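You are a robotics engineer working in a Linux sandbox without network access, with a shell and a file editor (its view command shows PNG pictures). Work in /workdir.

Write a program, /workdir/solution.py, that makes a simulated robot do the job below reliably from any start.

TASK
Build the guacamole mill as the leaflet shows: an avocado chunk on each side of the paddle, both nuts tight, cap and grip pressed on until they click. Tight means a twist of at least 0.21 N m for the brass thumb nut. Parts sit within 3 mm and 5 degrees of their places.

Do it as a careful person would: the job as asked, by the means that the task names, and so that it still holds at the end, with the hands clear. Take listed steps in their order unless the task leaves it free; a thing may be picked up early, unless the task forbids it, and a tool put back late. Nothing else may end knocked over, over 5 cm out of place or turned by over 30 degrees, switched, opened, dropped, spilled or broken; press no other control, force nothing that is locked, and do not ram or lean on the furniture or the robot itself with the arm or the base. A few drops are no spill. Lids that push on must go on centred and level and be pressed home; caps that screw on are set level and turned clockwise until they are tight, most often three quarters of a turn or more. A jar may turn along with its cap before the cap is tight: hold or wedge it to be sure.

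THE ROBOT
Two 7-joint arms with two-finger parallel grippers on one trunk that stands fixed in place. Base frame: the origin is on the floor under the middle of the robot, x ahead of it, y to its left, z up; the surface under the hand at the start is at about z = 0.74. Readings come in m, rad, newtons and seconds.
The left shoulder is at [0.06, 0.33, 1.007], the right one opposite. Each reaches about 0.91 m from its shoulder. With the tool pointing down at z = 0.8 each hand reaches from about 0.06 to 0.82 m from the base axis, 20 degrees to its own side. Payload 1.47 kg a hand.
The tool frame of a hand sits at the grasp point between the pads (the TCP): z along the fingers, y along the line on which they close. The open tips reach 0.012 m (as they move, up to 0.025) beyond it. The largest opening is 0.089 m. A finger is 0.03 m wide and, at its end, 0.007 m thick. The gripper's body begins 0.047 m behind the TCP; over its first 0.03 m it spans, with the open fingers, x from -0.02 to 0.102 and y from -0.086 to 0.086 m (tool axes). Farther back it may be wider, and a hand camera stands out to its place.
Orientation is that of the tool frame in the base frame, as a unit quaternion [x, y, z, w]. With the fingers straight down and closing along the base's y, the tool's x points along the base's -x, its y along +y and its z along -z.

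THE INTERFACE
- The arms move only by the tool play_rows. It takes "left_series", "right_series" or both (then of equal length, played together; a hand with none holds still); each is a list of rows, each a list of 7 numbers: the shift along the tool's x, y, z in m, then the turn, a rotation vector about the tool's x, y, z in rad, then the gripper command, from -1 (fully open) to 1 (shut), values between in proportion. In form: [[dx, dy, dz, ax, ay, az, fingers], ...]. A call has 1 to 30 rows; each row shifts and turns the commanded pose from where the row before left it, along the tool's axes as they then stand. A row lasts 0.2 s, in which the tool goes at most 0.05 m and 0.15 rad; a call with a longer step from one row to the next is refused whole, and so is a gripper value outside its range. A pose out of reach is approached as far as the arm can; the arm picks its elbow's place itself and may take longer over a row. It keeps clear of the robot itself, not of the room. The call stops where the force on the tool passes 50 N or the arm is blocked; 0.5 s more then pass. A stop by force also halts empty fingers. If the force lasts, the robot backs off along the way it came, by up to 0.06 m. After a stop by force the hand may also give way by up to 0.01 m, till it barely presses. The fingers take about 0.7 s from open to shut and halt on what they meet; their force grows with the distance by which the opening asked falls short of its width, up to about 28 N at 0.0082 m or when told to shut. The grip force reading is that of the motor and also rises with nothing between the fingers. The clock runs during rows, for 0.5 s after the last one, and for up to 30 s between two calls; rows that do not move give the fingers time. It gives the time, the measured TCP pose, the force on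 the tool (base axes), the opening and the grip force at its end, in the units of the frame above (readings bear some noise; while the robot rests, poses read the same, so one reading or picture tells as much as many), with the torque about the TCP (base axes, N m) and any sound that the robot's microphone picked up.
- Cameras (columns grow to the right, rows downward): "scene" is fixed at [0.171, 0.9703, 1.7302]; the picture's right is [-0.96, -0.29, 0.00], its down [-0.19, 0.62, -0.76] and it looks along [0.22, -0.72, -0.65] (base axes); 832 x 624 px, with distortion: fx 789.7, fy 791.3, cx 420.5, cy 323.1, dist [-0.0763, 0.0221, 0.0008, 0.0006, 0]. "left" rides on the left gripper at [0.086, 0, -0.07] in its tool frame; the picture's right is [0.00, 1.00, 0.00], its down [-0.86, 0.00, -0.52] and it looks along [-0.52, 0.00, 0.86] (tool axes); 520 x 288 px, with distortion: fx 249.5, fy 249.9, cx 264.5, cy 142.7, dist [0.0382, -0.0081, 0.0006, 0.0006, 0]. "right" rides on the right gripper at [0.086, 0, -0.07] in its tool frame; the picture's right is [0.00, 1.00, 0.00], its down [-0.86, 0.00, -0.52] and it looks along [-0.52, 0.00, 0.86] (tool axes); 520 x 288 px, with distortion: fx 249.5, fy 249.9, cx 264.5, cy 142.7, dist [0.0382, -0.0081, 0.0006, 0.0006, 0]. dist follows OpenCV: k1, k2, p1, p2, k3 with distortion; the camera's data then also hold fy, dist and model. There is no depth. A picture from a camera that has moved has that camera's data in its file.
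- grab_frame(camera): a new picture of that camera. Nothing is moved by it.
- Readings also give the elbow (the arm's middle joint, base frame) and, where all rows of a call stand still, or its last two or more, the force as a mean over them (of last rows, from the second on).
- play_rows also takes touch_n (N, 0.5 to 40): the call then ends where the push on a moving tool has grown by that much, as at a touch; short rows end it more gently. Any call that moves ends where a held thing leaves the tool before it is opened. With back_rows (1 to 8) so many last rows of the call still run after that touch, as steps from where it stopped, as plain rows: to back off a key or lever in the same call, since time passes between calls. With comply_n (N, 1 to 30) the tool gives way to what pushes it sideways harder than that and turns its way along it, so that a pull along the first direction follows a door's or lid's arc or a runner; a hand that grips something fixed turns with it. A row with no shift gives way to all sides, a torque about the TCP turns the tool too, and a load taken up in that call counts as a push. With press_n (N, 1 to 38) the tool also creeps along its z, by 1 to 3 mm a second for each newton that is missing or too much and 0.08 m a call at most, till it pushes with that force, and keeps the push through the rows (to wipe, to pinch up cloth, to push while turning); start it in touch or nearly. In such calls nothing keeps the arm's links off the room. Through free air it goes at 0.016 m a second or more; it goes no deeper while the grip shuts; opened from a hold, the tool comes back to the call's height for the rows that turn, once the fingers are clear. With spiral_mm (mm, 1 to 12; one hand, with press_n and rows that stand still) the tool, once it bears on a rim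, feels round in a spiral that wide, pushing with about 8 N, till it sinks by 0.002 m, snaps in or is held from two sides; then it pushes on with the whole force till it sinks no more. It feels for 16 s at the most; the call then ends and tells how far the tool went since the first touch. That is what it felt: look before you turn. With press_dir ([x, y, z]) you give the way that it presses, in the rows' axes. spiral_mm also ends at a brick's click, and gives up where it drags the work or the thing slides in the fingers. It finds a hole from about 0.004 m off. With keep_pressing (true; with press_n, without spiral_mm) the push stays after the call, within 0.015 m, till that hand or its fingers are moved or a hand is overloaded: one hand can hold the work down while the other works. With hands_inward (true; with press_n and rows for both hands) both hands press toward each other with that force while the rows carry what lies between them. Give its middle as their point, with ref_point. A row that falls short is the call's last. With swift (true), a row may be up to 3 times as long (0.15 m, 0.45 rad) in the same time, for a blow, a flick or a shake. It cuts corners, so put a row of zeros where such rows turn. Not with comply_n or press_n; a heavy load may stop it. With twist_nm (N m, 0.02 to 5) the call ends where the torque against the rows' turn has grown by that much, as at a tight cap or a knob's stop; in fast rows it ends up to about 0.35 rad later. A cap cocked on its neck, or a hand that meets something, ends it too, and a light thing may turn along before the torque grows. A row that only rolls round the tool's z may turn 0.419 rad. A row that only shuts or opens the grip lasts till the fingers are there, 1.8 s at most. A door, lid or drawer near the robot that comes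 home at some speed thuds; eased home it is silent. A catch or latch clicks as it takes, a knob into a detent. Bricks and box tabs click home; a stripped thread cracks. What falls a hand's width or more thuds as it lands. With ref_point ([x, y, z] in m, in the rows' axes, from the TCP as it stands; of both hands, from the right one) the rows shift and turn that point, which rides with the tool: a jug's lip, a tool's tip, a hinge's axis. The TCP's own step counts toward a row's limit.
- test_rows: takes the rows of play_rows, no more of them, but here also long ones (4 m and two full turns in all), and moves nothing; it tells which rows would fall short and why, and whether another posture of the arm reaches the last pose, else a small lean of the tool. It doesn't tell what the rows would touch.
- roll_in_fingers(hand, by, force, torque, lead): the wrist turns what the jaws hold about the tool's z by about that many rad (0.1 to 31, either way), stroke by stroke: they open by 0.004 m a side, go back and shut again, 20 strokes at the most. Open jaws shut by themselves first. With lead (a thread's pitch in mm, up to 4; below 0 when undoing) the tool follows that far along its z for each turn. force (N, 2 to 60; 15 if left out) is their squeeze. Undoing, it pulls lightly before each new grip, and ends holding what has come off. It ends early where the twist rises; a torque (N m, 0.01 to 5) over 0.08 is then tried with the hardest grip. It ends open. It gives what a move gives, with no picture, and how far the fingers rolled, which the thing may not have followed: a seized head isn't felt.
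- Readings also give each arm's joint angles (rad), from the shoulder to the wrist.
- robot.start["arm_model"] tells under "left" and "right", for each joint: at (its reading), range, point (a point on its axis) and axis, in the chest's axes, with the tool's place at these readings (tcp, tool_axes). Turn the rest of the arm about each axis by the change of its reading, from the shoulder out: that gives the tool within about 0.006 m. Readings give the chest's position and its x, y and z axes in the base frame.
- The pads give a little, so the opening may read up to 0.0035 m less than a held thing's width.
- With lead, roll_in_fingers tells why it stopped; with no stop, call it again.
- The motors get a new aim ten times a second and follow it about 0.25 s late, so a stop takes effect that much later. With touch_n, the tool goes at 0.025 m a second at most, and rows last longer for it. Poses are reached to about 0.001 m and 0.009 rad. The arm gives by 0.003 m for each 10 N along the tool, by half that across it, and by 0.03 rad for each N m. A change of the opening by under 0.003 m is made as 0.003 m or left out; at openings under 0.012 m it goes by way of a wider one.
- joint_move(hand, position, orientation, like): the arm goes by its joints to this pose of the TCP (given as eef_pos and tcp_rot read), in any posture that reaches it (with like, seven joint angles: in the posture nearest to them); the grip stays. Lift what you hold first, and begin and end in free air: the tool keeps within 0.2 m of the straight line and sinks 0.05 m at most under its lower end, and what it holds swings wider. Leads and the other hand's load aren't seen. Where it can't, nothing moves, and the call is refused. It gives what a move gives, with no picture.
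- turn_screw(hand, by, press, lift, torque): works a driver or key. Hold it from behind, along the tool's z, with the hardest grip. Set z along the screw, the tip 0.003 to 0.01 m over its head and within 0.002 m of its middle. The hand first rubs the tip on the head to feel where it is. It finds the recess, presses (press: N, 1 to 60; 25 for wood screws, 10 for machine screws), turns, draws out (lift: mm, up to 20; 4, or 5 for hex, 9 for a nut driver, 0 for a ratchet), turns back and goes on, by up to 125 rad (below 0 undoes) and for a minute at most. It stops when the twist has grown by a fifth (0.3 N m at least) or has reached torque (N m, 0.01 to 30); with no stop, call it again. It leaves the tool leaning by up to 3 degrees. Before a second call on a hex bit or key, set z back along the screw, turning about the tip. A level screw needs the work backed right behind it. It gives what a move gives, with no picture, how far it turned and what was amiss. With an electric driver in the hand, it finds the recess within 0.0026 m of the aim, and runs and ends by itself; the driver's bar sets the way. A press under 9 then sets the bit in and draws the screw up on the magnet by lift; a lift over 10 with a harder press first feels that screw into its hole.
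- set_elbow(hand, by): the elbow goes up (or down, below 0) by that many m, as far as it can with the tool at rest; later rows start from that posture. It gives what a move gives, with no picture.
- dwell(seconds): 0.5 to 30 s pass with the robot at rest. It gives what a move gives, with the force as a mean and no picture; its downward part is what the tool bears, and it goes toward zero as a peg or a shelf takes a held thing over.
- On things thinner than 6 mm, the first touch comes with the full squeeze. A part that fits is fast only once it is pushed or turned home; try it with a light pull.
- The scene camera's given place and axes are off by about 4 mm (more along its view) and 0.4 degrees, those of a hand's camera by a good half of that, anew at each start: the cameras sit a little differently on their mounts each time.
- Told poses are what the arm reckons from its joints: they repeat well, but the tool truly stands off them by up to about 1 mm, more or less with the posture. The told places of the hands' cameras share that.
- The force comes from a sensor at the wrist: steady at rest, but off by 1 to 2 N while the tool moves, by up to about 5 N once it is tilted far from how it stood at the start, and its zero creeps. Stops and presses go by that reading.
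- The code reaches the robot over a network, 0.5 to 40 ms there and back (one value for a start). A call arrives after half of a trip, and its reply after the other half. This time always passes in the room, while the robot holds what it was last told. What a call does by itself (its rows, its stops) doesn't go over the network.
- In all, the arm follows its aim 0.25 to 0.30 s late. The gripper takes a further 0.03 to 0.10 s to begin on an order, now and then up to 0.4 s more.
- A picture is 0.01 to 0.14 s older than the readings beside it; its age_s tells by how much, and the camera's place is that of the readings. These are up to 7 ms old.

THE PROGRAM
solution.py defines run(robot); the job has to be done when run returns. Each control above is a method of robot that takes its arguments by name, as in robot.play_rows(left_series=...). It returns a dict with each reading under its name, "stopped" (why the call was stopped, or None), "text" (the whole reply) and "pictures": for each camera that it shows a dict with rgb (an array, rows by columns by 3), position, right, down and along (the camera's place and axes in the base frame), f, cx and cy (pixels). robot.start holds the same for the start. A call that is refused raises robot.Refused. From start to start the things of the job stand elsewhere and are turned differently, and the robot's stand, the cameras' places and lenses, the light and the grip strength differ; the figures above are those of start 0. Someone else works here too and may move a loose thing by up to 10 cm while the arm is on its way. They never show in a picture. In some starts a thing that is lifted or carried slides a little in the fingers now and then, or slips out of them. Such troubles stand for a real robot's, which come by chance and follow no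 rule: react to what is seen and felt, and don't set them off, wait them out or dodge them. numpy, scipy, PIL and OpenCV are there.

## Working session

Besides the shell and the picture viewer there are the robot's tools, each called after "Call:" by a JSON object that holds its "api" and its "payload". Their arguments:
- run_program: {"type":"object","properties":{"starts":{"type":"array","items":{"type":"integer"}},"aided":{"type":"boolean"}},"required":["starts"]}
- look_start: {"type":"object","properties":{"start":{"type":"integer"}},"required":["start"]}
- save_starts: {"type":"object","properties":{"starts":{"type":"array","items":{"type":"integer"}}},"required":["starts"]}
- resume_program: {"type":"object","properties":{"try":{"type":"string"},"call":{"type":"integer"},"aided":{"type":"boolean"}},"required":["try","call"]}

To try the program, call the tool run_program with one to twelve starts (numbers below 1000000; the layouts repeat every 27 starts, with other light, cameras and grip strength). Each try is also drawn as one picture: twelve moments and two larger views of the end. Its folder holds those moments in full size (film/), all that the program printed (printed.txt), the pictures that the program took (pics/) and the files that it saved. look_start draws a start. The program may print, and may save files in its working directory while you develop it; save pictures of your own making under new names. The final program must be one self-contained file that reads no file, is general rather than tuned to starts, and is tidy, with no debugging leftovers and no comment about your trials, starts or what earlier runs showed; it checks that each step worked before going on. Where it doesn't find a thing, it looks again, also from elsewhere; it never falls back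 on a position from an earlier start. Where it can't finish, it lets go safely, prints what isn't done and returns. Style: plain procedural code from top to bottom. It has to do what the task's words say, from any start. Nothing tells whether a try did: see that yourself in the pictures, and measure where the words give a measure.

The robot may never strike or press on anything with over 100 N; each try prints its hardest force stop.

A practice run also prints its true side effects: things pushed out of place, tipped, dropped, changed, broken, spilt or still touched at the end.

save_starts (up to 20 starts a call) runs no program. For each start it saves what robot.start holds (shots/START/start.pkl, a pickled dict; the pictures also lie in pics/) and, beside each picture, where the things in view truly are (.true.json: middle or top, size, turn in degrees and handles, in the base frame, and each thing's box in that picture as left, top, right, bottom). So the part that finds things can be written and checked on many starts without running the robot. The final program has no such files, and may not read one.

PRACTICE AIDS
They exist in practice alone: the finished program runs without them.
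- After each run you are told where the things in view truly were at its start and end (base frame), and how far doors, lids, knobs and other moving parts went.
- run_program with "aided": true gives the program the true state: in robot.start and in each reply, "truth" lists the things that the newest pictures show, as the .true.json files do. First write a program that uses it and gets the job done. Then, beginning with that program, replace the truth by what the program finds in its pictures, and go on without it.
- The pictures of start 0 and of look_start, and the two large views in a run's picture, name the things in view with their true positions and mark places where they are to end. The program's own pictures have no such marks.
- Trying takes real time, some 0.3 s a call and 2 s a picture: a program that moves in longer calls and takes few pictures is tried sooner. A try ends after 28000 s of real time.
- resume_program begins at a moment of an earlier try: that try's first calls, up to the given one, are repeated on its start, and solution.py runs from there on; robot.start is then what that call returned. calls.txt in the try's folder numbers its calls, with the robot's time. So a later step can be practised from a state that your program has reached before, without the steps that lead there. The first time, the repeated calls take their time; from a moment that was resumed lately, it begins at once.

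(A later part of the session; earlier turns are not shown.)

```bash
cd /workdir/dev; wc -l *.py; cat 10_head.py 20_camera.py 30_arms.py
```

```text
   100 10_head.py
   123 20_camera.py
   155 30_arms.py
   116 40_parts.py
   289 50_seeing.py
   155 60_routes.py
   102 62_survey.py
   106 64_grips.py
   131 66_seats.py
   448 70_steps.py
   154 75_job.py
    29 bench.py
    41 dbg.py
    15 e1.py
    52 e2.py
    16 e3.py
    18 e4.py
    32 e5.py
    80 fingers.py
    16 geo.py
    40 kin.py
    43 lib0.py
    27 lib1.py
    11 mont.py
    12 moved.py
    39 plantest.py
     2 sub.py
    29 t1.py
    21 t2.py
    21 t3.py
   124 tool.py
  2547 total
"""Builds the guacamole mill in the leaflet's order, by sight and by touch."""

import collections
import functools

import cv2
import numpy as np
from scipy.spatial import ConvexHull, cKDTree
from scipy.spatial.transform import Rotation

MM = 0.001
X, Y, Z = np.eye(3)
HANDS = ('right', 'left')
SHOULDERS = {'right': (0.06, -0.33), 'left': (0.06, 0.33)}
STATE = {}


class Setback(Exception):
    """A step did not go as planned."""


# ---------------------------------------------------------------- geometry

def unit(v):
    return np.asarray(v, float) / max(np.linalg.norm(v), 1e-12)


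def turn(vector):
    """Rotation matrix of a rotation vector."""
    return cv2.Rodrigues(np.array(vector, float))[0]


def turn_of(matrix):
    """Rotation vector of a rotation matrix."""
    return Rotation.from_matrix(matrix[:3, :3]).as_rotvec()


def frame(place=(0, 0, 0), axes=None):
    pose = np.eye(4)
    pose[:3, 3] = place
    if axes is not None:
        pose[:3, :3] = axes
    return pose


def inverse(pose):
    return frame(-pose[:3, :3].T @ pose[:3, 3], pose[:3, :3].T)


def apply(pose, points):
    return np.asarray(points, float) @ pose[:3, :3].T + pose[:3, 3]


def shifted(pose, by):
    return frame(pose[:3, 3] + by, pose[:3, :3])


def swing(start, end):
    """The smallest rotation that takes one direction to another."""
    start, end = unit(start), unit(end)
    axis = np.cross(start, end)
    if np.linalg.norm(axis) < 1e-9:
        axis = np.cross(start, X if abs(start[0]) < 0.9 else Y)
    return turn(unit(axis) * np.arccos(np.clip(start @ end, -1, 1)))


def lean_of(pose):
    """Angle between a thing's own z and the vertical, in degrees."""
    return np.degrees(np.arccos(np.clip(pose[2, 2], -1, 1)))


def heading_of(pose):
    level = swing(pose[:3, 2], Z) @ pose[:3, :3]
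    return np.arctan2(level[1, 0], level[0, 0])


def wrap(angle, period=2 * np.pi):
    return (angle + period / 2) % period - period / 2


def circle(radius, z, x=0.0, y=0.0):
    count = int(np.clip(1300 * radius, 16, 72))
    angle = (np.arange(count) + 0.5) * 2 * np.pi / count
    return np.c_[x + radius * np.cos(angle), y + radius * np.sin(angle), np.full(count, float(z))]


def lathe(*profile, x=0.0, y=0.0):
    """Points on a turned shape, from (radius, height) pairs; all in mm."""
    rings = [np.linspace(a, b, int(np.hypot(*np.subtract(a, b)) / 5) + 2) for a, b in zip(profile, profile[1:])]
    return np.vstack([circle(radius * MM, z * MM, x * MM, y * MM) for radius, z in np.vstack(rings or profile)])


def slab(width, length, low, high, corner=0.0, y=0.0, spacing=5):
    """Points in a plate with rounded corners and its length along y; all in mm."""
    grid = np.meshgrid(*[np.linspace(a, b, int((b - a) / spacing) + 2) for a, b in
                         ((-width / 2, width / 2), (-length / 2, length / 2), (low, high))])
    points = np.stack(grid, -1).reshape(-1, 3)
    beyond = points - np.clip(points, *np.outer([-1, 1], [width / 2 - corner, length / 2 - corner, np.inf]))
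    points -= beyond * np.maximum(0, 1 - corner / (np.linalg.norm(beyond, axis=1)[:, None] + 1e-9))
    return (points + Y * y) * MM

# ---------------------------------------------------------------- the hand cameras

CAMERA_DIP = 0.5435
CAMERA_MOUNT = frame([0.086, 0, -0.07], turn(-Y * CAMERA_DIP) @ turn(Z * np.pi / 2))
FULL_OPENING = 0.089
# Straight stretches of the outline of one fully open finger, in the tool's axes.
FINGER_EDGES = MM * np.array([
    [[15.0, -51.6, 11.54], [15.0, -47.6, 11.54]], [[9.0, -44.4, 11.15], [-11.0, -44.4, 11.09]],
    [[-13.88, -44.4, 7.0], [-13.99, -44.4, -12.0]], [[15.0, -52.3, -1.0], [15.0, -52.3, 8.0]],
    [[15.0, -53.28, -22.0], [15.0, -53.23, -8.0]]])


def tip_reach(opening):
    """How far the finger tips reach beyond the TCP at an opening."""
    return np.sqrt(0.055 ** 2 - (opening / 2 - 0.009) ** 2) - 0.0305


def make_view(picture, opening, mount):
    """A picture freed of its distortion, with the poses of its tool and its camera."""
    lens = np.array([[picture['f'], 0, picture['cx']], [0, picture['fy'], picture['cy']], [0, 0, 1]])
    maps = cv2.initUndistortRectifyMap(lens, np.array(picture['dist'], float), None, lens,
                                       picture['rgb'].shape[1::-1], cv2.CV_32FC1)
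    image = cv2.remap(picture['rgb'].astype(np.float32), *maps, cv2.INTER_CUBIC, borderMode=cv2.BORDER_REPLICATE)
    axes = Rotation.from_matrix(np.array([picture['right'], picture['down'], picture['along']]).T).as_matrix()
    tool = frame(picture['position'], axes) @ inverse(CAMERA_MOUNT)
    return {'image': cv2.GaussianBlur(np.maximum(image, 0), (0, 0), 0.7), 'lens': lens, 'tool': tool,
            'eye': tool @ mount, 'opening': opening, 'maps': {}}


def project(view, points):
    local = (np.asarray(points, float) - view['eye'][:3, 3]) @ view['eye'][:3, :3]
    return local[..., :2] / np.maximum(local[..., 2:], 0.01) * np.diag(view['lens'])[:2] + view['lens'][:2, 2]


def rays(view, pixels):
    flat = (np.asarray(pixels, float) - view['lens'][:2, 2]) / np.diag(view['lens'])[:2]
    return np.concatenate([flat, np.ones_like(flat[..., :1])], -1) @ view['eye'][:3, :3].T


def on_level(view, pixels, z):
    """Where the rays of pixels meet the level plane at height z."""
    way = rays(view, pixels)
    return view['eye'][:3, 3] + way * (z - view['eye'][2, 3]) / np.minimum(way[..., 2:], -1e-6)


def sample(image, pixels):
    pixels = np.asarray(pixels, np.float32)
    return cv2.remap(image, pixels[..., 0], pixels[..., 1], cv2.INTER_LINEAR, borderMode=cv2.BORDER_REPLICATE)


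def visible(view, points, margin=1.2 * MM):
    """Which points lie inside the picture and not behind a finger."""
    pixels = project(view, points)
    height, width = view['image'].shape[:2]
    seen = (pixels > 5).all(1) & (pixels < [width - 6, height - 6]).all(1)
    to_tool = inverse(view['tool'])
    eye = apply(to_tool, view['eye'][:3, 3])
    way = apply(to_tool, points) - eye + 1e-9
    for low, high in finger_boxes(view['opening']):
        a, b = (low - margin - eye) / way, (high + margin - eye) / way
        enter, leave = np.minimum(a, b).max(1), np.maximum(a, b).min(1)
        seen &= (enter > leave) | (enter > 1)
    return seen


def finger_boxes(opening):
    """Both fingers as boxes (low corner, high corner) in the tool's axes."""
    half, tip = opening / 2, tip_reach(opening)
    one = np.array([[[-0.015, half, tip - 0.011], [0.015, half + 0.0075, tip]],
                    [[-0.016, half, tip - 0.045], [0.016, half + 0.0135, tip - 0.011]],
                    [[-0.013, half - 0.001, -0.06], [0.013, half + 0.028, tip - 0.041]]])
    return np.concatenate([one, np.sort(one * [1, -1, 1], axis=1)])


def find_edges(view, pixels, normals, reach, likeness):
    """Along each outward normal: the offset of the edge at which likeness falls, and its strength."""
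    steps = np.arange(-reach - 3, reach + 3.01, 0.5)
    line = pixels[:, None] + steps[None, :, None] * normals[:, None]
    colour = sample(view['image'], line)
    slope = np.linalg.norm(colour[:, 3:] - colour[:, :-3], axis=2)
    like = sample(likeness, line)
    fall = np.maximum(like[:, :-7] - like[:, 7:], 0)
    slope, middle = slope[:, 2:-2], steps[:-7] + 1.75
    peak = np.zeros(slope.shape, bool)
    peak[:, 1:-1] = (slope[:, 1:-1] >= slope[:, :-2]) & (slope[:, 1:-1] >= slope[:, 2:])
    score = peak * fall * np.minimum(slope / 10, 1) * np.exp(-0.5 * (middle / (reach + 1)) ** 2)
    best, row = np.clip(score.argmax(1), 1, slope.shape[1] - 2), np.arange(len(pixels))
    before, at, after = slope[row, best - 1], slope[row, best], slope[row, best + 1]
    fine = np.clip((before - after) / (2 * (before - 2 * at + after) - 1e-6), -0.5, 0.5)
    return middle[best] + 0.5 * fine, score[row, best]


def edge_rows(view, spots, pixels, normals, reach, likeness):
    """For spots on an outline: their place, their edge's offset for a shift along each axis, its offset and strength."""
    slopes = [((project(view, spots + 1e-4 * axis) - pixels) * normals).sum(1) / 1e-4 for axis in np.eye(3)]
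    return np.c_[spots, np.transpose(slopes), np.transpose(find_edges(view, pixels, normals, reach, likeness))]


def finger_rows(view, reach):
    """The edge rows of the fully open fingers."""
    ends = apply(view['tool'], np.concatenate([FINGER_EDGES, FINGER_EDGES[:, ::-1] * [1, -1, 1]]))
    spots = np.linspace(ends[:, 0], ends[:, 1], 8).reshape(-1, 3)
    pixels = project(view, spots)
    normals = (project(view, spots + 0.01 * np.tile(ends[:, 1] - ends[:, 0], (8, 1))) - pixels)[:, ::-1] * [1, -1]
    normals /= np.linalg.norm(normals, axis=1)[:, None]
    return edge_rows(view, spots, pixels, normals, reach, -np.log(view['image'].mean(2) + 10))


def effect_on(rows, centre, axes):
    """How the offsets of edge rows change with a shift along some axes and a turn about them."""
    return np.c_[rows[:, 3:6] @ axes, np.cross(rows[:, :3] - centre, rows[:, 3:6]) @ axes]


def robust_step(change, offsets, weights, spread, so_far, reach):
    """Least squares step that explains the edge offsets, with strays weighed down and a prior."""
    step = np.zeros(len(spread))
    for scale in np.maximum([reach / 2, reach / 4, reach / 8, reach / 8], 0.4):
        weight = weights / (1 + ((offsets - change @ step) / scale) ** 2) ** 1.5 / 0.3 ** 2
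        normal = change.T @ (change * weight[:, None]) + np.diag(spread ** -2.0)
        step = np.linalg.solve(normal, change.T @ (weight * offsets) - so_far / spread ** 2)
    return step, offsets - change @ step



# ---------------------------------------------------------------- the arms

def command(name, **arguments):
    """Calls one of the robot's controls and keeps its readings."""
    try:
        reply = getattr(STATE['robot'], name)(**arguments)
    except STATE['robot'].Refused as refusal:
        raise Setback(f'the robot refused a call: {refusal}') from refusal
    STATE['readings'].update(reply)
    STATE['heard'] += reply.get('heard') or ''
    return reply


def reading(hand, name):
    return np.array(STATE['readings'][f'{hand}_{name}'], float)


def tool_pose(hand):
    return frame(reading(hand, 'eef_pos'), Rotation.from_quat(reading(hand, 'tcp_rot')).as_matrix())


def pointing_down(heading, pitch=0.0):
    """Tool axes with the camera toward a heading; a pitch tips the fingers to the camera's side."""
    return turn(Z * heading) @ np.diag([1.0, -1, -1]) @ turn(Y * pitch)


def arm_frames(hand, angles):
    """For rows of joint angles: the tool's poses, and each joint's point and axis."""
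    model = {key: np.array(value, float) for key, value in STATE['robot'].start['arm_model'][hand].items()}
    axes = np.tile(np.eye(3), (len(angles), 1, 1))
    shift = np.tile(np.array(STATE['robot'].start['chest position'], float), (len(angles), 1))
    points, directions = [], []
    for point, axis, change in zip(model['point'], model['axis'], (angles - model['at']).T):
        points.append(axes @ point + shift)
        directions.append(axes @ axis)
        axes = axes @ Rotation.from_rotvec(np.outer(change, unit(axis))).as_matrix()
        shift = points[-1] - axes @ point
    poses = np.tile(np.eye(4), (len(angles), 1, 1))
    poses[:, :3, :3], poses[:, :3, 3] = axes @ model['tool_axes'].T, axes @ model['tcp'] + shift
    return poses, np.stack(points, 1), np.stack(directions, 1)


def postures(hand, goals, near=None):
    """Joint angles, with the elbow up, for many tool poses, and which of them the arm takes with ease."""
    goals = np.array(goals)
    angles = np.zeros((len(goals), 7)) + ([0, 0, 0, 2, 0, 1.2, 0] if near is None else near)
    if near is None:
        outward = goals[:, :3, 3] - [*SHOULDERS[hand], 0]
        level = goals[:, 2, 2] > -0.1
        angles[level, 4] = 2 * np.sign(np.cross(outward, goals[:, :3, 2])[level, 2]) * (1 if hand == 'right' else -1)
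    for count in range(40):
        poses, points, axes = arm_frames(hand, angles)
        twist = Rotation.from_matrix(goals[:, :3, :3] @ poses[:, :3, :3].transpose(0, 2, 1)).as_rotvec()
        miss = np.hstack([goals[:, :3, 3] - poses[:, :3, 3], 0.3 * twist])
        effect = np.concatenate([np.cross(axes, poses[:, None, :3, 3] - points), 0.3 * axes], 2)
        effect[:, 2] = 0
        if count < 6 and near is None:
            effect[:, 4] = 0
        pull = np.linalg.solve(effect.transpose(0, 2, 1) @ effect + 2e-4 * np.eye(6), miss[..., None])
        step = (effect @ pull)[..., 0]
        angles += step / np.maximum(1, np.abs(step / [0.4, 0.4, 1, 0.4, 0.3, 0.4, 1.5]).max(1))[:, None]
        if count > 6 and np.abs(step).max() < 1e-3:
            break
    if near is None:
        angles[:, 6] = wrap(angles[:, 6])
    low, high = np.array([-2.0, -1.8, -3, 0.12, -2.8, -0.5, -3.25]), np.array([2.0, 1.8, 3, 3.1, 2.8, 2.9, 3.25])
    ease = np.linalg.svd(effect, compute_uv=False)[:, 5]
    good = (np.linalg.norm(miss, axis=1) < MM) & (angles > low).all(1) & (angles < high).all(1)
    return angles, good & (ease > np.where(angles[:, 3] < 0.8, 0.018, 0.028))


def rows_between(start, end, fingers, stride):
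    way, spin = end[:3, 3] - start[:3, 3], turn_of(inverse(start) @ end)
    count = int(max(1, np.ceil(np.linalg.norm(way) / stride), np.ceil(np.linalg.norm(spin) / 0.1)))
    return [[*(way / count @ start[:3, :3] @ turn(spin * row / count)).tolist(), *(spin / count).tolist(), fingers]
            for row in range(count)]


def play(hand, rows, **options):
    """Plays rows; returns why they were stopped, or None."""
    for first in range(0, len(rows), 30):
        stopped = command('play_rows', **{f'{hand}_series': rows[first:first + 30]}, **options)['stopped']
        if stopped:
            return stopped
    return None


def note_aim(hand, goal, stopped):
    """Keeps the commanded pose, from which the next rows count."""
    astray = np.linalg.norm(tool_pose(hand)[:3, 3] - goal[:3, 3]) > 0.01
    STATE['aim'][hand] = tool_pose(hand) if stopped or astray else goal


def move(hand, *goals, stride=0.025, **options):
    """Takes the tool in straight lines through some poses; returns why it was stopped, or None."""
    path = [STATE['aim'][hand], *goals]
    stopped = play(hand, [row for start, end in zip(path, goals)
                          for row in rows_between(start, end, STATE['fingers'][hand], stride)], **options)
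    note_aim(hand, goals[-1], stopped)
    return stopped


def go(hand, *goals, stride=0.025):
    """A move through free air."""
    stopped = move(hand, *goals, stride=stride)
    if stopped:
        raise Setback(f'the {hand} hand was {stopped}')


def lift(hand, height, stride=0.015):
    go(hand, shifted(STATE['aim'][hand], Z * height), stride=stride)


def stand_still(hand, rows=2, **options):
    """Plays rows that do not move the tool, for what the options do."""
    reply = command('play_rows', **{f'{hand}_series': [[0, 0, 0, 0, 0, 0, STATE['fingers'][hand]]] * rows}, **options)
    STATE['aim'][hand] = tool_pose(hand) if options else STATE['aim'][hand]
    return reply


def set_opening(hand, opening):
    fingers = float(np.clip(1 - 2 * opening / FULL_OPENING, -1, 1))
    if fingers != STATE['fingers'][hand]:
        STATE['fingers'][hand] = fingers
        stand_still(hand, 1)


def swing_to(hand, goal, angles):
    """Takes the tool to a pose by the arm's joints, or, where that is refused, by rows along the same way."""
    try:
        stopped = command('joint_move', hand=hand, position=goal[:3, 3].tolist(),
                          orientation=Rotation.from_matrix(goal[:3, :3]).as_quat().tolist(),
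                          like=np.clip(angles, -2.95, [3.1] * 6 + [2.95]).tolist())['stopped']
        note_aim(hand, goal, stopped)
    except Setback:
        now = reading(hand, 'joint angles')
        path = arm_frames(hand, np.linspace(now, angles, int(np.abs(angles - now).max() / 0.09) + 2))[0]
        stopped = move(hand, *path[1:-1], goal) or STATE['aim'][hand] is not goal and 'short of its goal'
    if stopped:
        raise Setback(f'the {hand} hand was {stopped}')


def look(hand):
    picture = command('grab_frame', camera=hand)['pictures'][hand]
    return {**make_view(picture, float(reading(hand, 'width')), STATE['mount'][hand]), 'hand': hand}


def get_ready(robot):
    STATE.update(robot=robot, readings=dict(robot.start), aim={}, fingers={}, mount={}, parts=[], cradles={},
                 held=None, grip=None, heard='')
    for hand in HANDS:
        STATE['aim'][hand], STATE['fingers'][hand] = tool_pose(hand), -1.0
        STATE['mount'][hand] = calibrate([make_view(robot.start['pictures'][hand], FULL_OPENING, CAMERA_MOUNT)])
```

```bash
cd /workdir/dev; cat 40_parts.py 50_seeing.py
```

```text
# ---------------------------------------------------------------- the parts

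TABLE_TOP, BOARD_TOP = 0.74, 0.752
ROD_Y, ROD_TOP = 0.092, 0.199
# The bench round the mill, in the axes of its base: the board's corners, the table's near edge and the wall.
BOARD_LOW, BOARD_HIGH = np.array([-0.225, -0.43]), np.array([0.105, 0.43])
TABLE_EDGE, WALL = -0.254, -0.575


def corners(points):
    flat = np.ptp(points[:, 2]) == 0
    return points[ConvexHull(points[:, :2] if flat else points).vertices]


def edge(colour, points, inward=False, within=None):
    """An outline to be seen in pictures: a colour ends at a convex piece, or inward at a hole, within a rim."""
    return {'colour': colour, 'points': corners(points), 'inward': inward, 'within': within}


def describe(colour, solids, edges=None, body=None, holes=(), turns=24, flips=False, rests=(), count=1):
    """A kind of part, with its origin under its middle and its z up as it sits in the mill.

    Its main colour shows on some convex solids, less some holes. It looks the same in so many turns about z.
    Rests are the leans in degrees and the levels at which it may be found, besides upright on board or table."""
    body = np.vstack(solids) if body is None else np.vstack(body)
    return {'colour': colour, 'solids': [corners(solid) for solid in solids], 'body': body, 'turns': turns,
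            'edges': edges or [edge(colour, solid) for solid in solids], 'holes': holes, 'flips': flips,
            'rests': (*rests, (0, BOARD_TOP), (0, TABLE_TOP)), 'count': count, 'height': body[:, 2].max(),
            'middle': (np.vstack(solids).min(0) + np.vstack(solids).max(0)) / 2}


def top_face(points):
    return points[points[:, 2] == points[:, 2].max()]


def spacer(colour, length):
    tube = lathe((10, 0), (10, length))
    return describe(colour, [tube], [edge(colour, tube), *[edge('dark', lathe((4.6, z))) for z in (0, length)]],
                    flips=True, rests=LYING, count=2)


LYING, UPTURNED = [(90, BOARD_TOP), (90, TABLE_TOP)], [(180, BOARD_TOP), (180, TABLE_TOP)]
TIPPED, CRADLED = [(11, TABLE_TOP)], [(0, BOARD_TOP + 9 * MM)]
BASE, RODS = slab(150, 230, 0, 22, corner=3, spacing=9), [lathe((4, 22), (4, 199), y=y) for y in (-92, 92)]
LEAFLET = apply(frame(axes=turn(Y * 0.63)), slab(2, 420, 0, 325, spacing=12))
BOWL = lathe((30, 0), (30, 4), (37, 7), (48, 14), (55, 22), (60, 35), (62.5, 56))
DECK, DECK_HOLE = slab(144, 224, 0, 12, corner=12), lathe((55, 0), (55, 12))
HOPPER, HOPPER_RIM = lathe((53.5, 0), (53.5, 18), (61, 18), (61, 21), (55, 21), (64, 66)), lathe((61.5, 66))
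SIEVE, SIEVE_HUB = lathe((50, 0), (50, 3), (0.1, 3)), lathe((11, 3), (11, 19))
BLADES = [slab(3, 94, 0.5, 27.5), lathe((11, 16), (11, 28))]
SHAFT = [lathe((5, 28), (5, 106)), lathe((4, 106), (4, 118)), lathe((2.4, 118), (2.4, 128))]
CHUNK = MM * np.array([[share * np.cos(a) - 14.5, y, share * np.sin(a)] for y in np.linspace(-21, 21, 8)
                       for share in (0, 15, 29 * np.sqrt(1 - ((y - 7) / 50) ** 2)) for a in np.linspace(0, 1.57, 9)])
BRIDGE = slab(30, 220, 0, 14, corner=8, spacing=3)
CRANK, CRANK_PIN = slab(24, 88, 0, 12, corner=8, y=-31, spacing=3), lathe((4, 12), (4, 32), y=-62)
KEYHOLE = top_face(slab(6.2, 8.2, 0, 12))
NUT_HEAD, NUT_COLLAR = lathe((14.7, 5), (14.7, 14)), lathe((8, 0), (8, 5))
KINDS = {
    'base': describe('red', [BASE], [edge('red', slab(150, 230, 1.5, 20, 3)), edge('brass', lathe((40, 24.4))),
                                     *[edge('steel', rod) for rod in RODS]], [BASE, *RODS], turns=2),
    'leaflet': describe('paper', [LEAFLET], turns=1),
    'bowl': describe('blue', [BOWL], body=[BOWL, BOWL * [0.95, 0.95, 1]], rests=TIPPED),
    'deck': describe('red', [DECK], [edge('lit red', slab(144, 224, 10.4, 10.4, 12)), edge('lit red', top_face(DECK_HOLE), True),
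                                     *[edge('lit red', lathe((4.7, 12), y=y), True) for y in (-92, 92)]],
                     [DECK[np.hypot(DECK[:, 0], DECK[:, 1]) > 55 * MM], DECK_HOLE], [DECK_HOLE],
                     turns=2, rests=CRADLED),
    'hopper': describe('grey', [lathe((65.5, 66))],
                       [edge('grey', lathe((64, 66))), edge('grey', HOPPER_RIM, True),
                        edge('grey', lathe((51, 3)), within=HOPPER_RIM), edge('grey', lathe((45, 3)), True, HOPPER_RIM)],
                       [HOPPER, lathe((45, 3), (51, 3), (51, 18), (61.5, 66))], [lathe((60, 66))], rests=TIPPED),
    'sieve': describe('grey', [SIEVE], [edge('grey', SIEVE), edge('brass', SIEVE_HUB), edge('dark', lathe((4.6, 19)))],
                      [SIEVE, SIEVE_HUB], rests=TIPPED),
    'paddle': describe('green', BLADES, [*[edge('green', p) for p in BLADES], *[edge('steel', p) for p in SHAFT]],
                       BLADES + SHAFT, turns=2),
    'bridge': describe('red', [BRIDGE], [edge('lit red', slab(30, 220, 12.4, 12.4, 8)), edge('lit red', lathe((5.5, 14)), True),
                                         *[edge('lit red', lathe((4.7, 14), y=y), True) for y in (-92, 92)]],
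                       turns=2, rests=CRADLED),
    'crank': describe('black', [CRANK], [edge('black', CRANK), edge('lit black', top_face(CRANK)),
                                         edge('dark', KEYHOLE), edge('light', CRANK_PIN)],
                      [CRANK, CRANK_PIN], turns=1, rests=CRADLED),
    'long spacer': spacer('black', 75),
    'short spacer': spacer('green', 60),
    'chunk': describe('avocado', [CHUNK], [edge('yellow', CHUNK)], turns=1, count=2),
    'nut': describe('brass', [NUT_HEAD, NUT_COLLAR],
                    [edge('brass', NUT_HEAD), edge('brass', NUT_COLLAR), *[edge('dark', lathe((4.6, z))) for z in (0, 14)]],
                    rests=[*LYING, *UPTURNED, (30, TABLE_TOP), (55, TABLE_TOP)], count=2),
    'grip': describe('green', [lathe((9, 0), (11.7, 6), (13, 20), (13, 29), (8, 35))], rests=LYING),
    'cap': describe('brass', [lathe((9.4, 0), (9.4, 13), (5.5, 18))], rests=LYING),
    # Not parts, but the spots by which paddle and crank are measured where they have to meet.
    'shaft': describe('light', [lathe((4.8, 106))], count=0),
    'keyhole': describe('dark', [KEYHOLE], count=0),
}


def off_board(points):
    """How far some points lie beyond the board's edge; before the mill is found, all count as on the board."""
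    if 'bench' not in STATE:
        return np.full(np.shape(points)[:-1], -1.0)
    local = apply(inverse(STATE['bench']), points)[..., :2]
    return np.maximum(BOARD_LOW - local, local - BOARD_HIGH).max(-1)


def ground(points):
    """Height of the board or the table under some points."""
    return np.where(off_board(points) < 0, BOARD_TOP, TABLE_TOP)


def middle_of(part):
    return apply(part['pose'], KINDS[part['kind']]['middle'])


def body_of(part):
    return apply(part['pose'], KINDS[part['kind']]['body'])



# ---------------------------------------------------------------- seeing the parts

def ramp(value, start, end):
    return np.clip((value - start) / (end - start), 0, 1)


def likeness(view, colour):
    """For each pixel, how much it looks like a colour, judged against the wood in the same picture."""
    if not view['maps']:
        logs = np.log(cv2.GaussianBlur(view['image'], (0, 0), 0.6) + 6)
        shades = np.stack([logs.mean(2), logs[..., 0] - logs[..., 1], logs[..., 1] - logs[..., 2]])
        wood = (np.abs(shades[1] - 0.24) < 0.12) & (np.abs(shades[2] - 0.5) < 0.2) & (shades[0] > np.median(shades[0]))
        usual = np.median(shades[:, wood], 1) if wood.mean() > 0.03 else [np.percentile(shades[0], 80), 0.23, 0.47]
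        light, red, yellow = shades - np.float32(usual)[:, None, None]
        ripe = ramp(yellow + red + 0.7 * light, -0.1, 0.1)
        glare = ramp(view['image'][..., 1], 195, 220) * ramp(light, 0.15, 0.3) * ramp(yellow, -0.44, -0.36)
        view['maps'] = {
            'red': ramp(red - 0.6 * yellow, 0.06, 0.2) * ramp(red, -0.04, 0.05) * ramp(light, -1.9, -1.4),
            'green': ramp(red, -0.03, -0.12) * ramp(yellow - 2 * red, 0.15, 0.35) * (1 - ripe),
            'avocado': ramp(red, 0.04, -0.08) * ramp(yellow, 0.15, 0.4) * ripe,
            'brass': np.maximum(ramp(yellow, 0.17, 0.45) * ramp(red, -0.14, -0.04), glare),
            'blue': ramp(yellow + red, -0.45, -0.85),
            'black': ramp(light + 2 * np.minimum(yellow + red, 0), -0.7, -1.15) * ramp(yellow + red, 0.22, 0.05)
            * ramp(yellow + red, -0.95, -0.7) * ramp(red, -0.36, -0.26),
            'grey': ramp(yellow + red, -0.1, -0.3) * ramp(yellow + red, -0.95, -0.7) * ramp(light, -0.9, -0.5),
            'paper': ramp(yellow + red, -0.1, -0.25) * ramp(light, -1.0, -0.6),
            'steel': ramp(yellow + red + 0.15 * light, 0.0, -0.25),
            'yellow': ramp(yellow, 0.17, 0.5), 'light': ramp(light, -1.0, 0.3), 'dark': ramp(light, -0.7, -2.4)}
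        view['maps']['lit red'] = view['maps']['red'] * ramp(light, -1.4, -0.3)
        view['maps']['lit black'] = view['maps']['black'] * ramp(light, -1.8, -0.7)
    return view['maps'][colour]


def outline(view, points):
    """Spots along the outline of a convex piece, their pixels and outward normals, and the outline itself."""
    pixels = project(view, points)
    ring = cv2.convexHull(pixels.astype(np.float32), returnPoints=False)[:, 0]
    edges = pixels[np.roll(ring, -1)] - pixels[ring]
    lengths = np.linalg.norm(edges, axis=1) + 1e-9
    ends = np.cumsum(lengths)
    marks = np.linspace(0, ends[-1], int(np.clip(ends[-1] / 3, 8, 200)), endpoint=False)
    edge = np.searchsorted(ends, marks, 'right')
    back = ((ends[edge] - marks) / lengths[edge])[:, None]
    spots = points[ring[edge]] * back + points[np.roll(ring, -1)[edge]] * (1 - back)
    normals = edges[edge, ::-1] * [1, -1] / lengths[edge, None]
    return spots, project(view, spots), normals, pixels[ring].astype(np.float32)


def depth_in(ring, pixels):
    """How far some pixels lie inside a convex outline."""
    normals = (np.roll(ring, -1, 0) - ring)[:, ::-1] * [1, -1]
    normals /= np.linalg.norm(normals, axis=1)[:, None] + 1e-9
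    return ((ring * normals).sum(1) - pixels @ normals.T).min(1)


def contours(view, kind, pose):
    """The visible stretches of a part's edges: (colour, spots, pixels, normals away from the colour) for each."""
    edges = KINDS[kind]['edges']
    lines = [outline(view, apply(pose, piece['points'])) for piece in edges]
    found = []
    for piece, (spots, pixels, normals, _) in zip(edges, lines):
        seen = visible(view, spots)
        for ring in view.get('hidden', ()):
            seen &= depth_in(ring, pixels) < -2
        if np.ptp(piece['points'][:, 2]) == 0:
            seen &= unit(view['eye'][:3, 3] - spots[0]) @ pose[:3, 2] * (1 if piece['points'][0, 2] else -1) > 0.3
        if piece['within'] is not None:
            seen &= depth_in(outline(view, apply(pose, piece['within']))[3], pixels) > 2
        for other, line in zip(edges, lines):
            if other is not piece and other['colour'] == piece['colour'] and np.ptp(other['points'][:, 2]) > 0:
                seen &= piece['inward'] | (depth_in(line[3], pixels) < -1)
        if seen.any():
            found.append((piece['colour'], spots[seen], pixels[seen], normals[seen] * (-1 if piece['inward'] else 1)))
    return found


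def nudged(pose, centre, axes, change):
    """A pose shifted and turned about a centre, along the given axes."""
    spin = turn(axes @ change[3:6])
    return frame(centre + spin @ (pose[:3, 3] - centre) + axes @ change[:3], spin @ pose[:3, :3])


def part_rows(view, kind, pose, reach):
    """The edge rows of a part, each with a last entry that is 0 on shiny steel and 1 on plain colours."""
    rows = [np.c_[edge_rows(view, *line, reach, likeness(view, colour)), np.full(len(line[0]), colour != 'steel')]
            for colour, *line in contours(view, kind, pose)]
    rows = np.vstack(rows or [np.zeros((0, 9))])
    rows[:, 7] = ramp(rows[:, 7], 0.05, 0.4)
    return rows


def fit(kind, pose, views, shift, tip, axes=np.eye(3), centre=None, reaches=(8, 4, 2)):
    """Lays a part's outline on the edges in some pictures, with the doubt about its place (mm) and turn (degrees).

    Returns the pose, and the share of its visible outline that lies on edges of its colour."""
    spread = np.r_[np.multiply(shift, MM), np.radians(tip), 0.4] + 1e-6
    centre = apply(pose, KINDS[kind]['middle']) if centre is None else centre
    change, share = np.zeros(7), 0.0
    for reach in reaches:
        now = nudged(pose, centre, axes, change)
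        rows = np.vstack([part_rows(view, view.get('kind', kind), now @ view.get('offset', np.eye(4)), reach) for view in views])
        offsets, strength, plain = rows[:, 6:].T
        if plain.sum() < 8:
            return now, 0.0
        effect = np.c_[effect_on(rows, centre + axes @ change[:3], axes), np.ones(len(rows))]
        weights = strength * (0.3 + 0.7 * plain) * min(0.25, 30 / len(rows))
        step, misses = robust_step(effect, offsets - change[6], weights, spread, change, reach)
        change += step
        share = np.average(strength * (np.abs(misses) < 1.5), weights=plain)
    return nudged(pose, centre, axes, change), share


def calibrate(views, parts=()):
    """The camera's true mount on the tool, from where the open fingers and some level parts show in its pictures."""
    spread = np.r_[1.1 * MM, 1.1 * MM, 2.5 * MM, [0.0035] * 3, 0.3, np.tile([0.004, 0.004, 0.03, 0.4], len(parts))]
    error = np.zeros(len(spread))
    for reach in (14, 8, 4, 3, 3):
        effects, offsets, weights = [], [], []
        for view in views:
            view['eye'] = view['tool'] @ CAMERA_MOUNT @ frame(error[:3], turn(error[3:6]))
            found = [(finger_rows(view, reach), 6, None)]
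            for index, part in enumerate(parts if reach < 5 else ()):
                x, y, spin = error[7 + 4 * index:10 + 4 * index]
                pose = nudged(part['pose'], middle_of(part), np.eye(3), [x, y, 0, 0, 0, spin])
                found.append((part_rows(view, part['kind'], pose, reach), 10 + 4 * index, middle_of(part)))
            for rows, column, centre in found:
                effect = np.zeros((len(rows), len(error)))
                effect[:, :6], effect[:, column] = -effect_on(rows, view['eye'][:3, 3], view['eye'][:3, :3]), 1
                if centre is not None:
                    effect[:, column - 3:column] = effect_on(rows, centre, np.eye(3))[:, [0, 1, 5]]
                effects.append(effect)
                offsets.append(rows[:, 6] - error[column])
                weights.append((rows[:, 7] > 0.2) / len(views) if centre is None else 0.04 * rows[:, 7] * rows[:, 8])
        error += robust_step(np.vstack(effects), np.hstack(offsets), np.hstack(weights), spread, error, reach)[0]
    return CAMERA_MOUNT @ frame(error[:3], turn(error[3:6]))





def clear_pixels(view):
    """The pixels that look at the table top and not at a finger, the mill or the leaflet."""
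    if 'clear' not in view:
        height, width = view['image'].shape[:2]
        mask = np.zeros((height, width), np.uint8)
        mask[4:-4, 4:-4] = 1
        if 'bench' in STATE:
            spots = on_level(view, np.stack(np.meshgrid(np.arange(width), np.arange(height)), -1), TABLE_TOP)
            local = apply(inverse(STATE['bench']), spots)
            mask &= (local[..., 0] > TABLE_EDGE + 3 * MM) & (local[..., 1] > WALL + 10 * MM)
        for low, high in finger_boxes(view['opening']):
            box = np.stack(np.meshgrid(*np.transpose([low - 1.5 * MM, high + 1.5 * MM])), -1).reshape(-1, 3)
            cv2.fillConvexPoly(mask, cv2.convexHull(project(view, apply(view['tool'], box)).astype(np.int32)), 0)
        for part in STATE['parts']:
            if part['placed']:
                for solid in KINDS[part['kind']]['solids'] if part['kind'] == 'base' else [KINDS[part['kind']]['body']]:
                    cv2.fillConvexPoly(mask, cv2.convexHull(np.int32(project(view, apply(part['pose'], solid)))), 0)
        view['clear'] = mask.astype(np.float32)
    return view['clear']


def silhouette(kind, to_pixels, size):
    """A part's main colour as a mask, and a band beside it."""
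    shape = np.zeros(size, np.uint8)
    for value, pieces in ((1, KINDS[kind]['solids']), (0, KINDS[kind]['holes'])):
        for piece in pieces:
            cv2.fillConvexPoly(shape, cv2.convexHull(np.int32(to_pixels(piece) * 16)), value, shift=4)
    return shape, cv2.dilate(shape, np.ones((13, 13))) - cv2.dilate(shape, np.ones((3, 3)))


def cover(kind, pose, views):
    """How well a part's shape covers a patch of its colour and no more, from 0 to 1."""
    scores, weights = [0.0], [0.1]
    for view in views:
        points = apply(pose, np.vstack(KINDS[kind]['solids']))
        pixels = project(view, points)
        low, high = np.int32(np.maximum([pixels.min(0) - 8, pixels.max(0) + 9], 0))
        window = np.s_[low[1]:high[1], low[0]:high[0]]
        clear, like = clear_pixels(view)[window], likeness(view, KINDS[kind]['colour'])[window]
        if clear.any():
            inside, beside = silhouette(kind, lambda piece: project(view, apply(pose, piece)) - low, clear.shape) * clear
            scores.append((like * inside).sum() / (inside.sum() + 1) - 1.5 * (like * beside).sum() / (beside.sum() + 1))
            weights.append(sample(clear_pixels(view), pixels[None]).mean() ** 2)
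    return np.average(scores, weights=weights)


def resting(kind, middle, heading, lean, level):
    """The pose of a part with its middle over a spot and its lowest point on a level."""
    axes = turn(Z * heading) @ turn(Y * np.radians(lean))
    pose = frame(middle - axes @ KINDS[kind]['middle'], axes)
    return shifted(pose, Z * (level - apply(pose, KINDS[kind]['body'])[:, 2].min()))


def is_tipped(pose):
    return 4 < lean_of(pose) < 80


def can_rest(kind, pose):
    """Whether a part could stay so: on the board, on the table, or tipped over the board's edge."""
    points = apply(pose, KINDS[kind]['body'])
    beyond, height = off_board(points), points[:, 2] - BOARD_TOP
    if height.min() > -4 * MM:
        return off_board(apply(pose, KINDS[kind]['middle'])) < 5 * MM
    return beyond[height < -3 * MM].min() > -5 * MM and (not is_tipped(pose) or np.hypot(beyond, height).min() < 6 * MM)


def mosaic(views, colour, z):
    """A colour's likeness on a level plane, as the mean over some pictures, and the spots of its cells."""
    spots = np.stack(np.meshgrid(np.arange(0.12, 0.92, 0.002), np.arange(-0.76, 0.6, 0.002), [z]), -1)[:, :, 0]
    total, weight = 0, 1e-3
    for view in views:
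        pixels = project(view, spots)
        clear = sample(clear_pixels(view), pixels)
        total, weight = total + clear * sample(likeness(view, colour), pixels), weight + clear
    return np.float32(total / weight), spots


def seeds(kind, views, lean):
    """The spots and headings at which the shape of a kind of part, seen from above, matches its colour."""
    poses = [resting(kind, np.zeros(3), heading, lean, BOARD_TOP - 4 * MM)
             for heading in np.arange(0, np.pi, np.pi / 12 if lean or KINDS[kind]['turns'] < 3 else np.pi)]
    like, spots = mosaic(views, KINDS[kind]['colour'], apply(poses[0], KINDS[kind]['middle'])[2])
    half = int(np.ptp(np.vstack(KINDS[kind]['solids']), axis=0).max() / 0.003) + 8
    matches = []
    for pose in poses:
        inside, beside = silhouette(kind, lambda piece: apply(pose, piece)[:, :2] / 0.002 + half, (2 * half + 1,) * 2)
        kernel = np.float32(inside / inside.sum() - 0.8 * beside / beside.sum())
        matches.append(cv2.filter2D(like, -1, kernel, borderType=cv2.BORDER_CONSTANT))
    best = cv2.GaussianBlur(np.max(matches, 0), (0, 0), 1)
    peaks = np.argwhere((best == cv2.dilate(best, np.ones((13, 13)))) & (best > max(0.15, 0.35 * best.max())))
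    return [(spots[row, column], np.argmax([match[row, column] for match in matches]) * np.pi / 12)
            for row, column in sorted(peaks, key=lambda peak: -best[tuple(peak)])[:8]]


def settle(kind, pose, views, shift=8, reaches=(8, 4, 2)):
    """Fits a part that rests on the bench; returns its pose and how well it shows."""
    axes = turn(Z * np.arctan2(pose[1, 2], pose[0, 2]))
    points = apply(pose, KINDS[kind]['body'])
    if is_tipped(pose):
        pose, share = fit(kind, pose, views, (shift, shift, 0.3), (3, 10, 15), axes, points[points[:, 2].argmin()], reaches)
    elif lean_of(pose) > 45:
        pose, share = fit(kind, pose, views, (shift, shift, 0.4), (0.1, 1, 15), axes, None, reaches)
    else:
        pose, share = fit(kind, pose, views, (shift, shift, 0.3), (0.1, 0.1, 10), axes, None, reaches)
    return pose, (share + cover(kind, pose, views)) / 2 - 0.04 * (is_tipped(pose) or lean_of(pose) > 100)


def sightings(kind, views):
    """Where a kind of part seems to be in some pictures, as new parts."""
    found = []
    for lying in {lean == 90 for lean, _ in KINDS[kind]['rests']}:
        for spot, angle in seeds(kind, views, 90 * lying):
            for lean, level in [rest for rest in KINDS[kind]['rests'] if (rest[0] == 90) == lying]:
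                count = 8 if lean % 180 else 1 if KINDS[kind]['turns'] > 2 else 4
                poses = [resting(kind, spot, angle + 2 * np.pi * k / count, lean, level) for k in range(count)]
                scores = [cover(kind, pose, views) if can_rest(kind, pose) else 0 for pose in poses]
                for index in np.argsort(scores)[-2:]:
                    if scores[index] > 0.05:
                        pose, score = settle(kind, poses[index], views)
                        if score > 0.4 and can_rest(kind, pose):
                            found.append({'kind': kind, 'pose': pose, 'score': score, 'placed': False})
    return found


def overlap(part, other):
    apart = np.linalg.norm(middle_of(other) - middle_of(part))
    return apart < 0.017 or apart < 0.15 and min(np.linalg.norm(body_of(one) - middle_of(two), axis=1).min()
                                                 for one, two in ((part, other), (other, part))) < 0.008


def sort_out(found, known):
    """Of some sightings, the best set in which none overlaps another or a known part and no kind is too many."""
    found = sorted([part for part in found if not any(overlap(part, other) for other in known)], key=lambda part: -part['score'])
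    kinds, clash = [part['kind'] for part in found], functools.cache(lambda a, b: overlap(found[a], found[b]))

    def greedy(order):
        taken = []
        for index in order:
            room = KINDS[kinds[index]]['count'] - sum(other['kind'] == kinds[index] for other in known)
            if sum(kinds[other] == kinds[index] for other in taken) < room and not any(clash(index, other) for other in taken):
                taken.append(index)
        return taken

    best = greedy(range(len(found)))
    for first in sorted(kinds.index(kind) for kind in set(kinds)):
        best = max(best, greedy([first, *best, *range(len(found))]), key=lambda taken: sum(found[k]['score'] - 0.3 for k in taken))
    return [found[index] for index in best]
```

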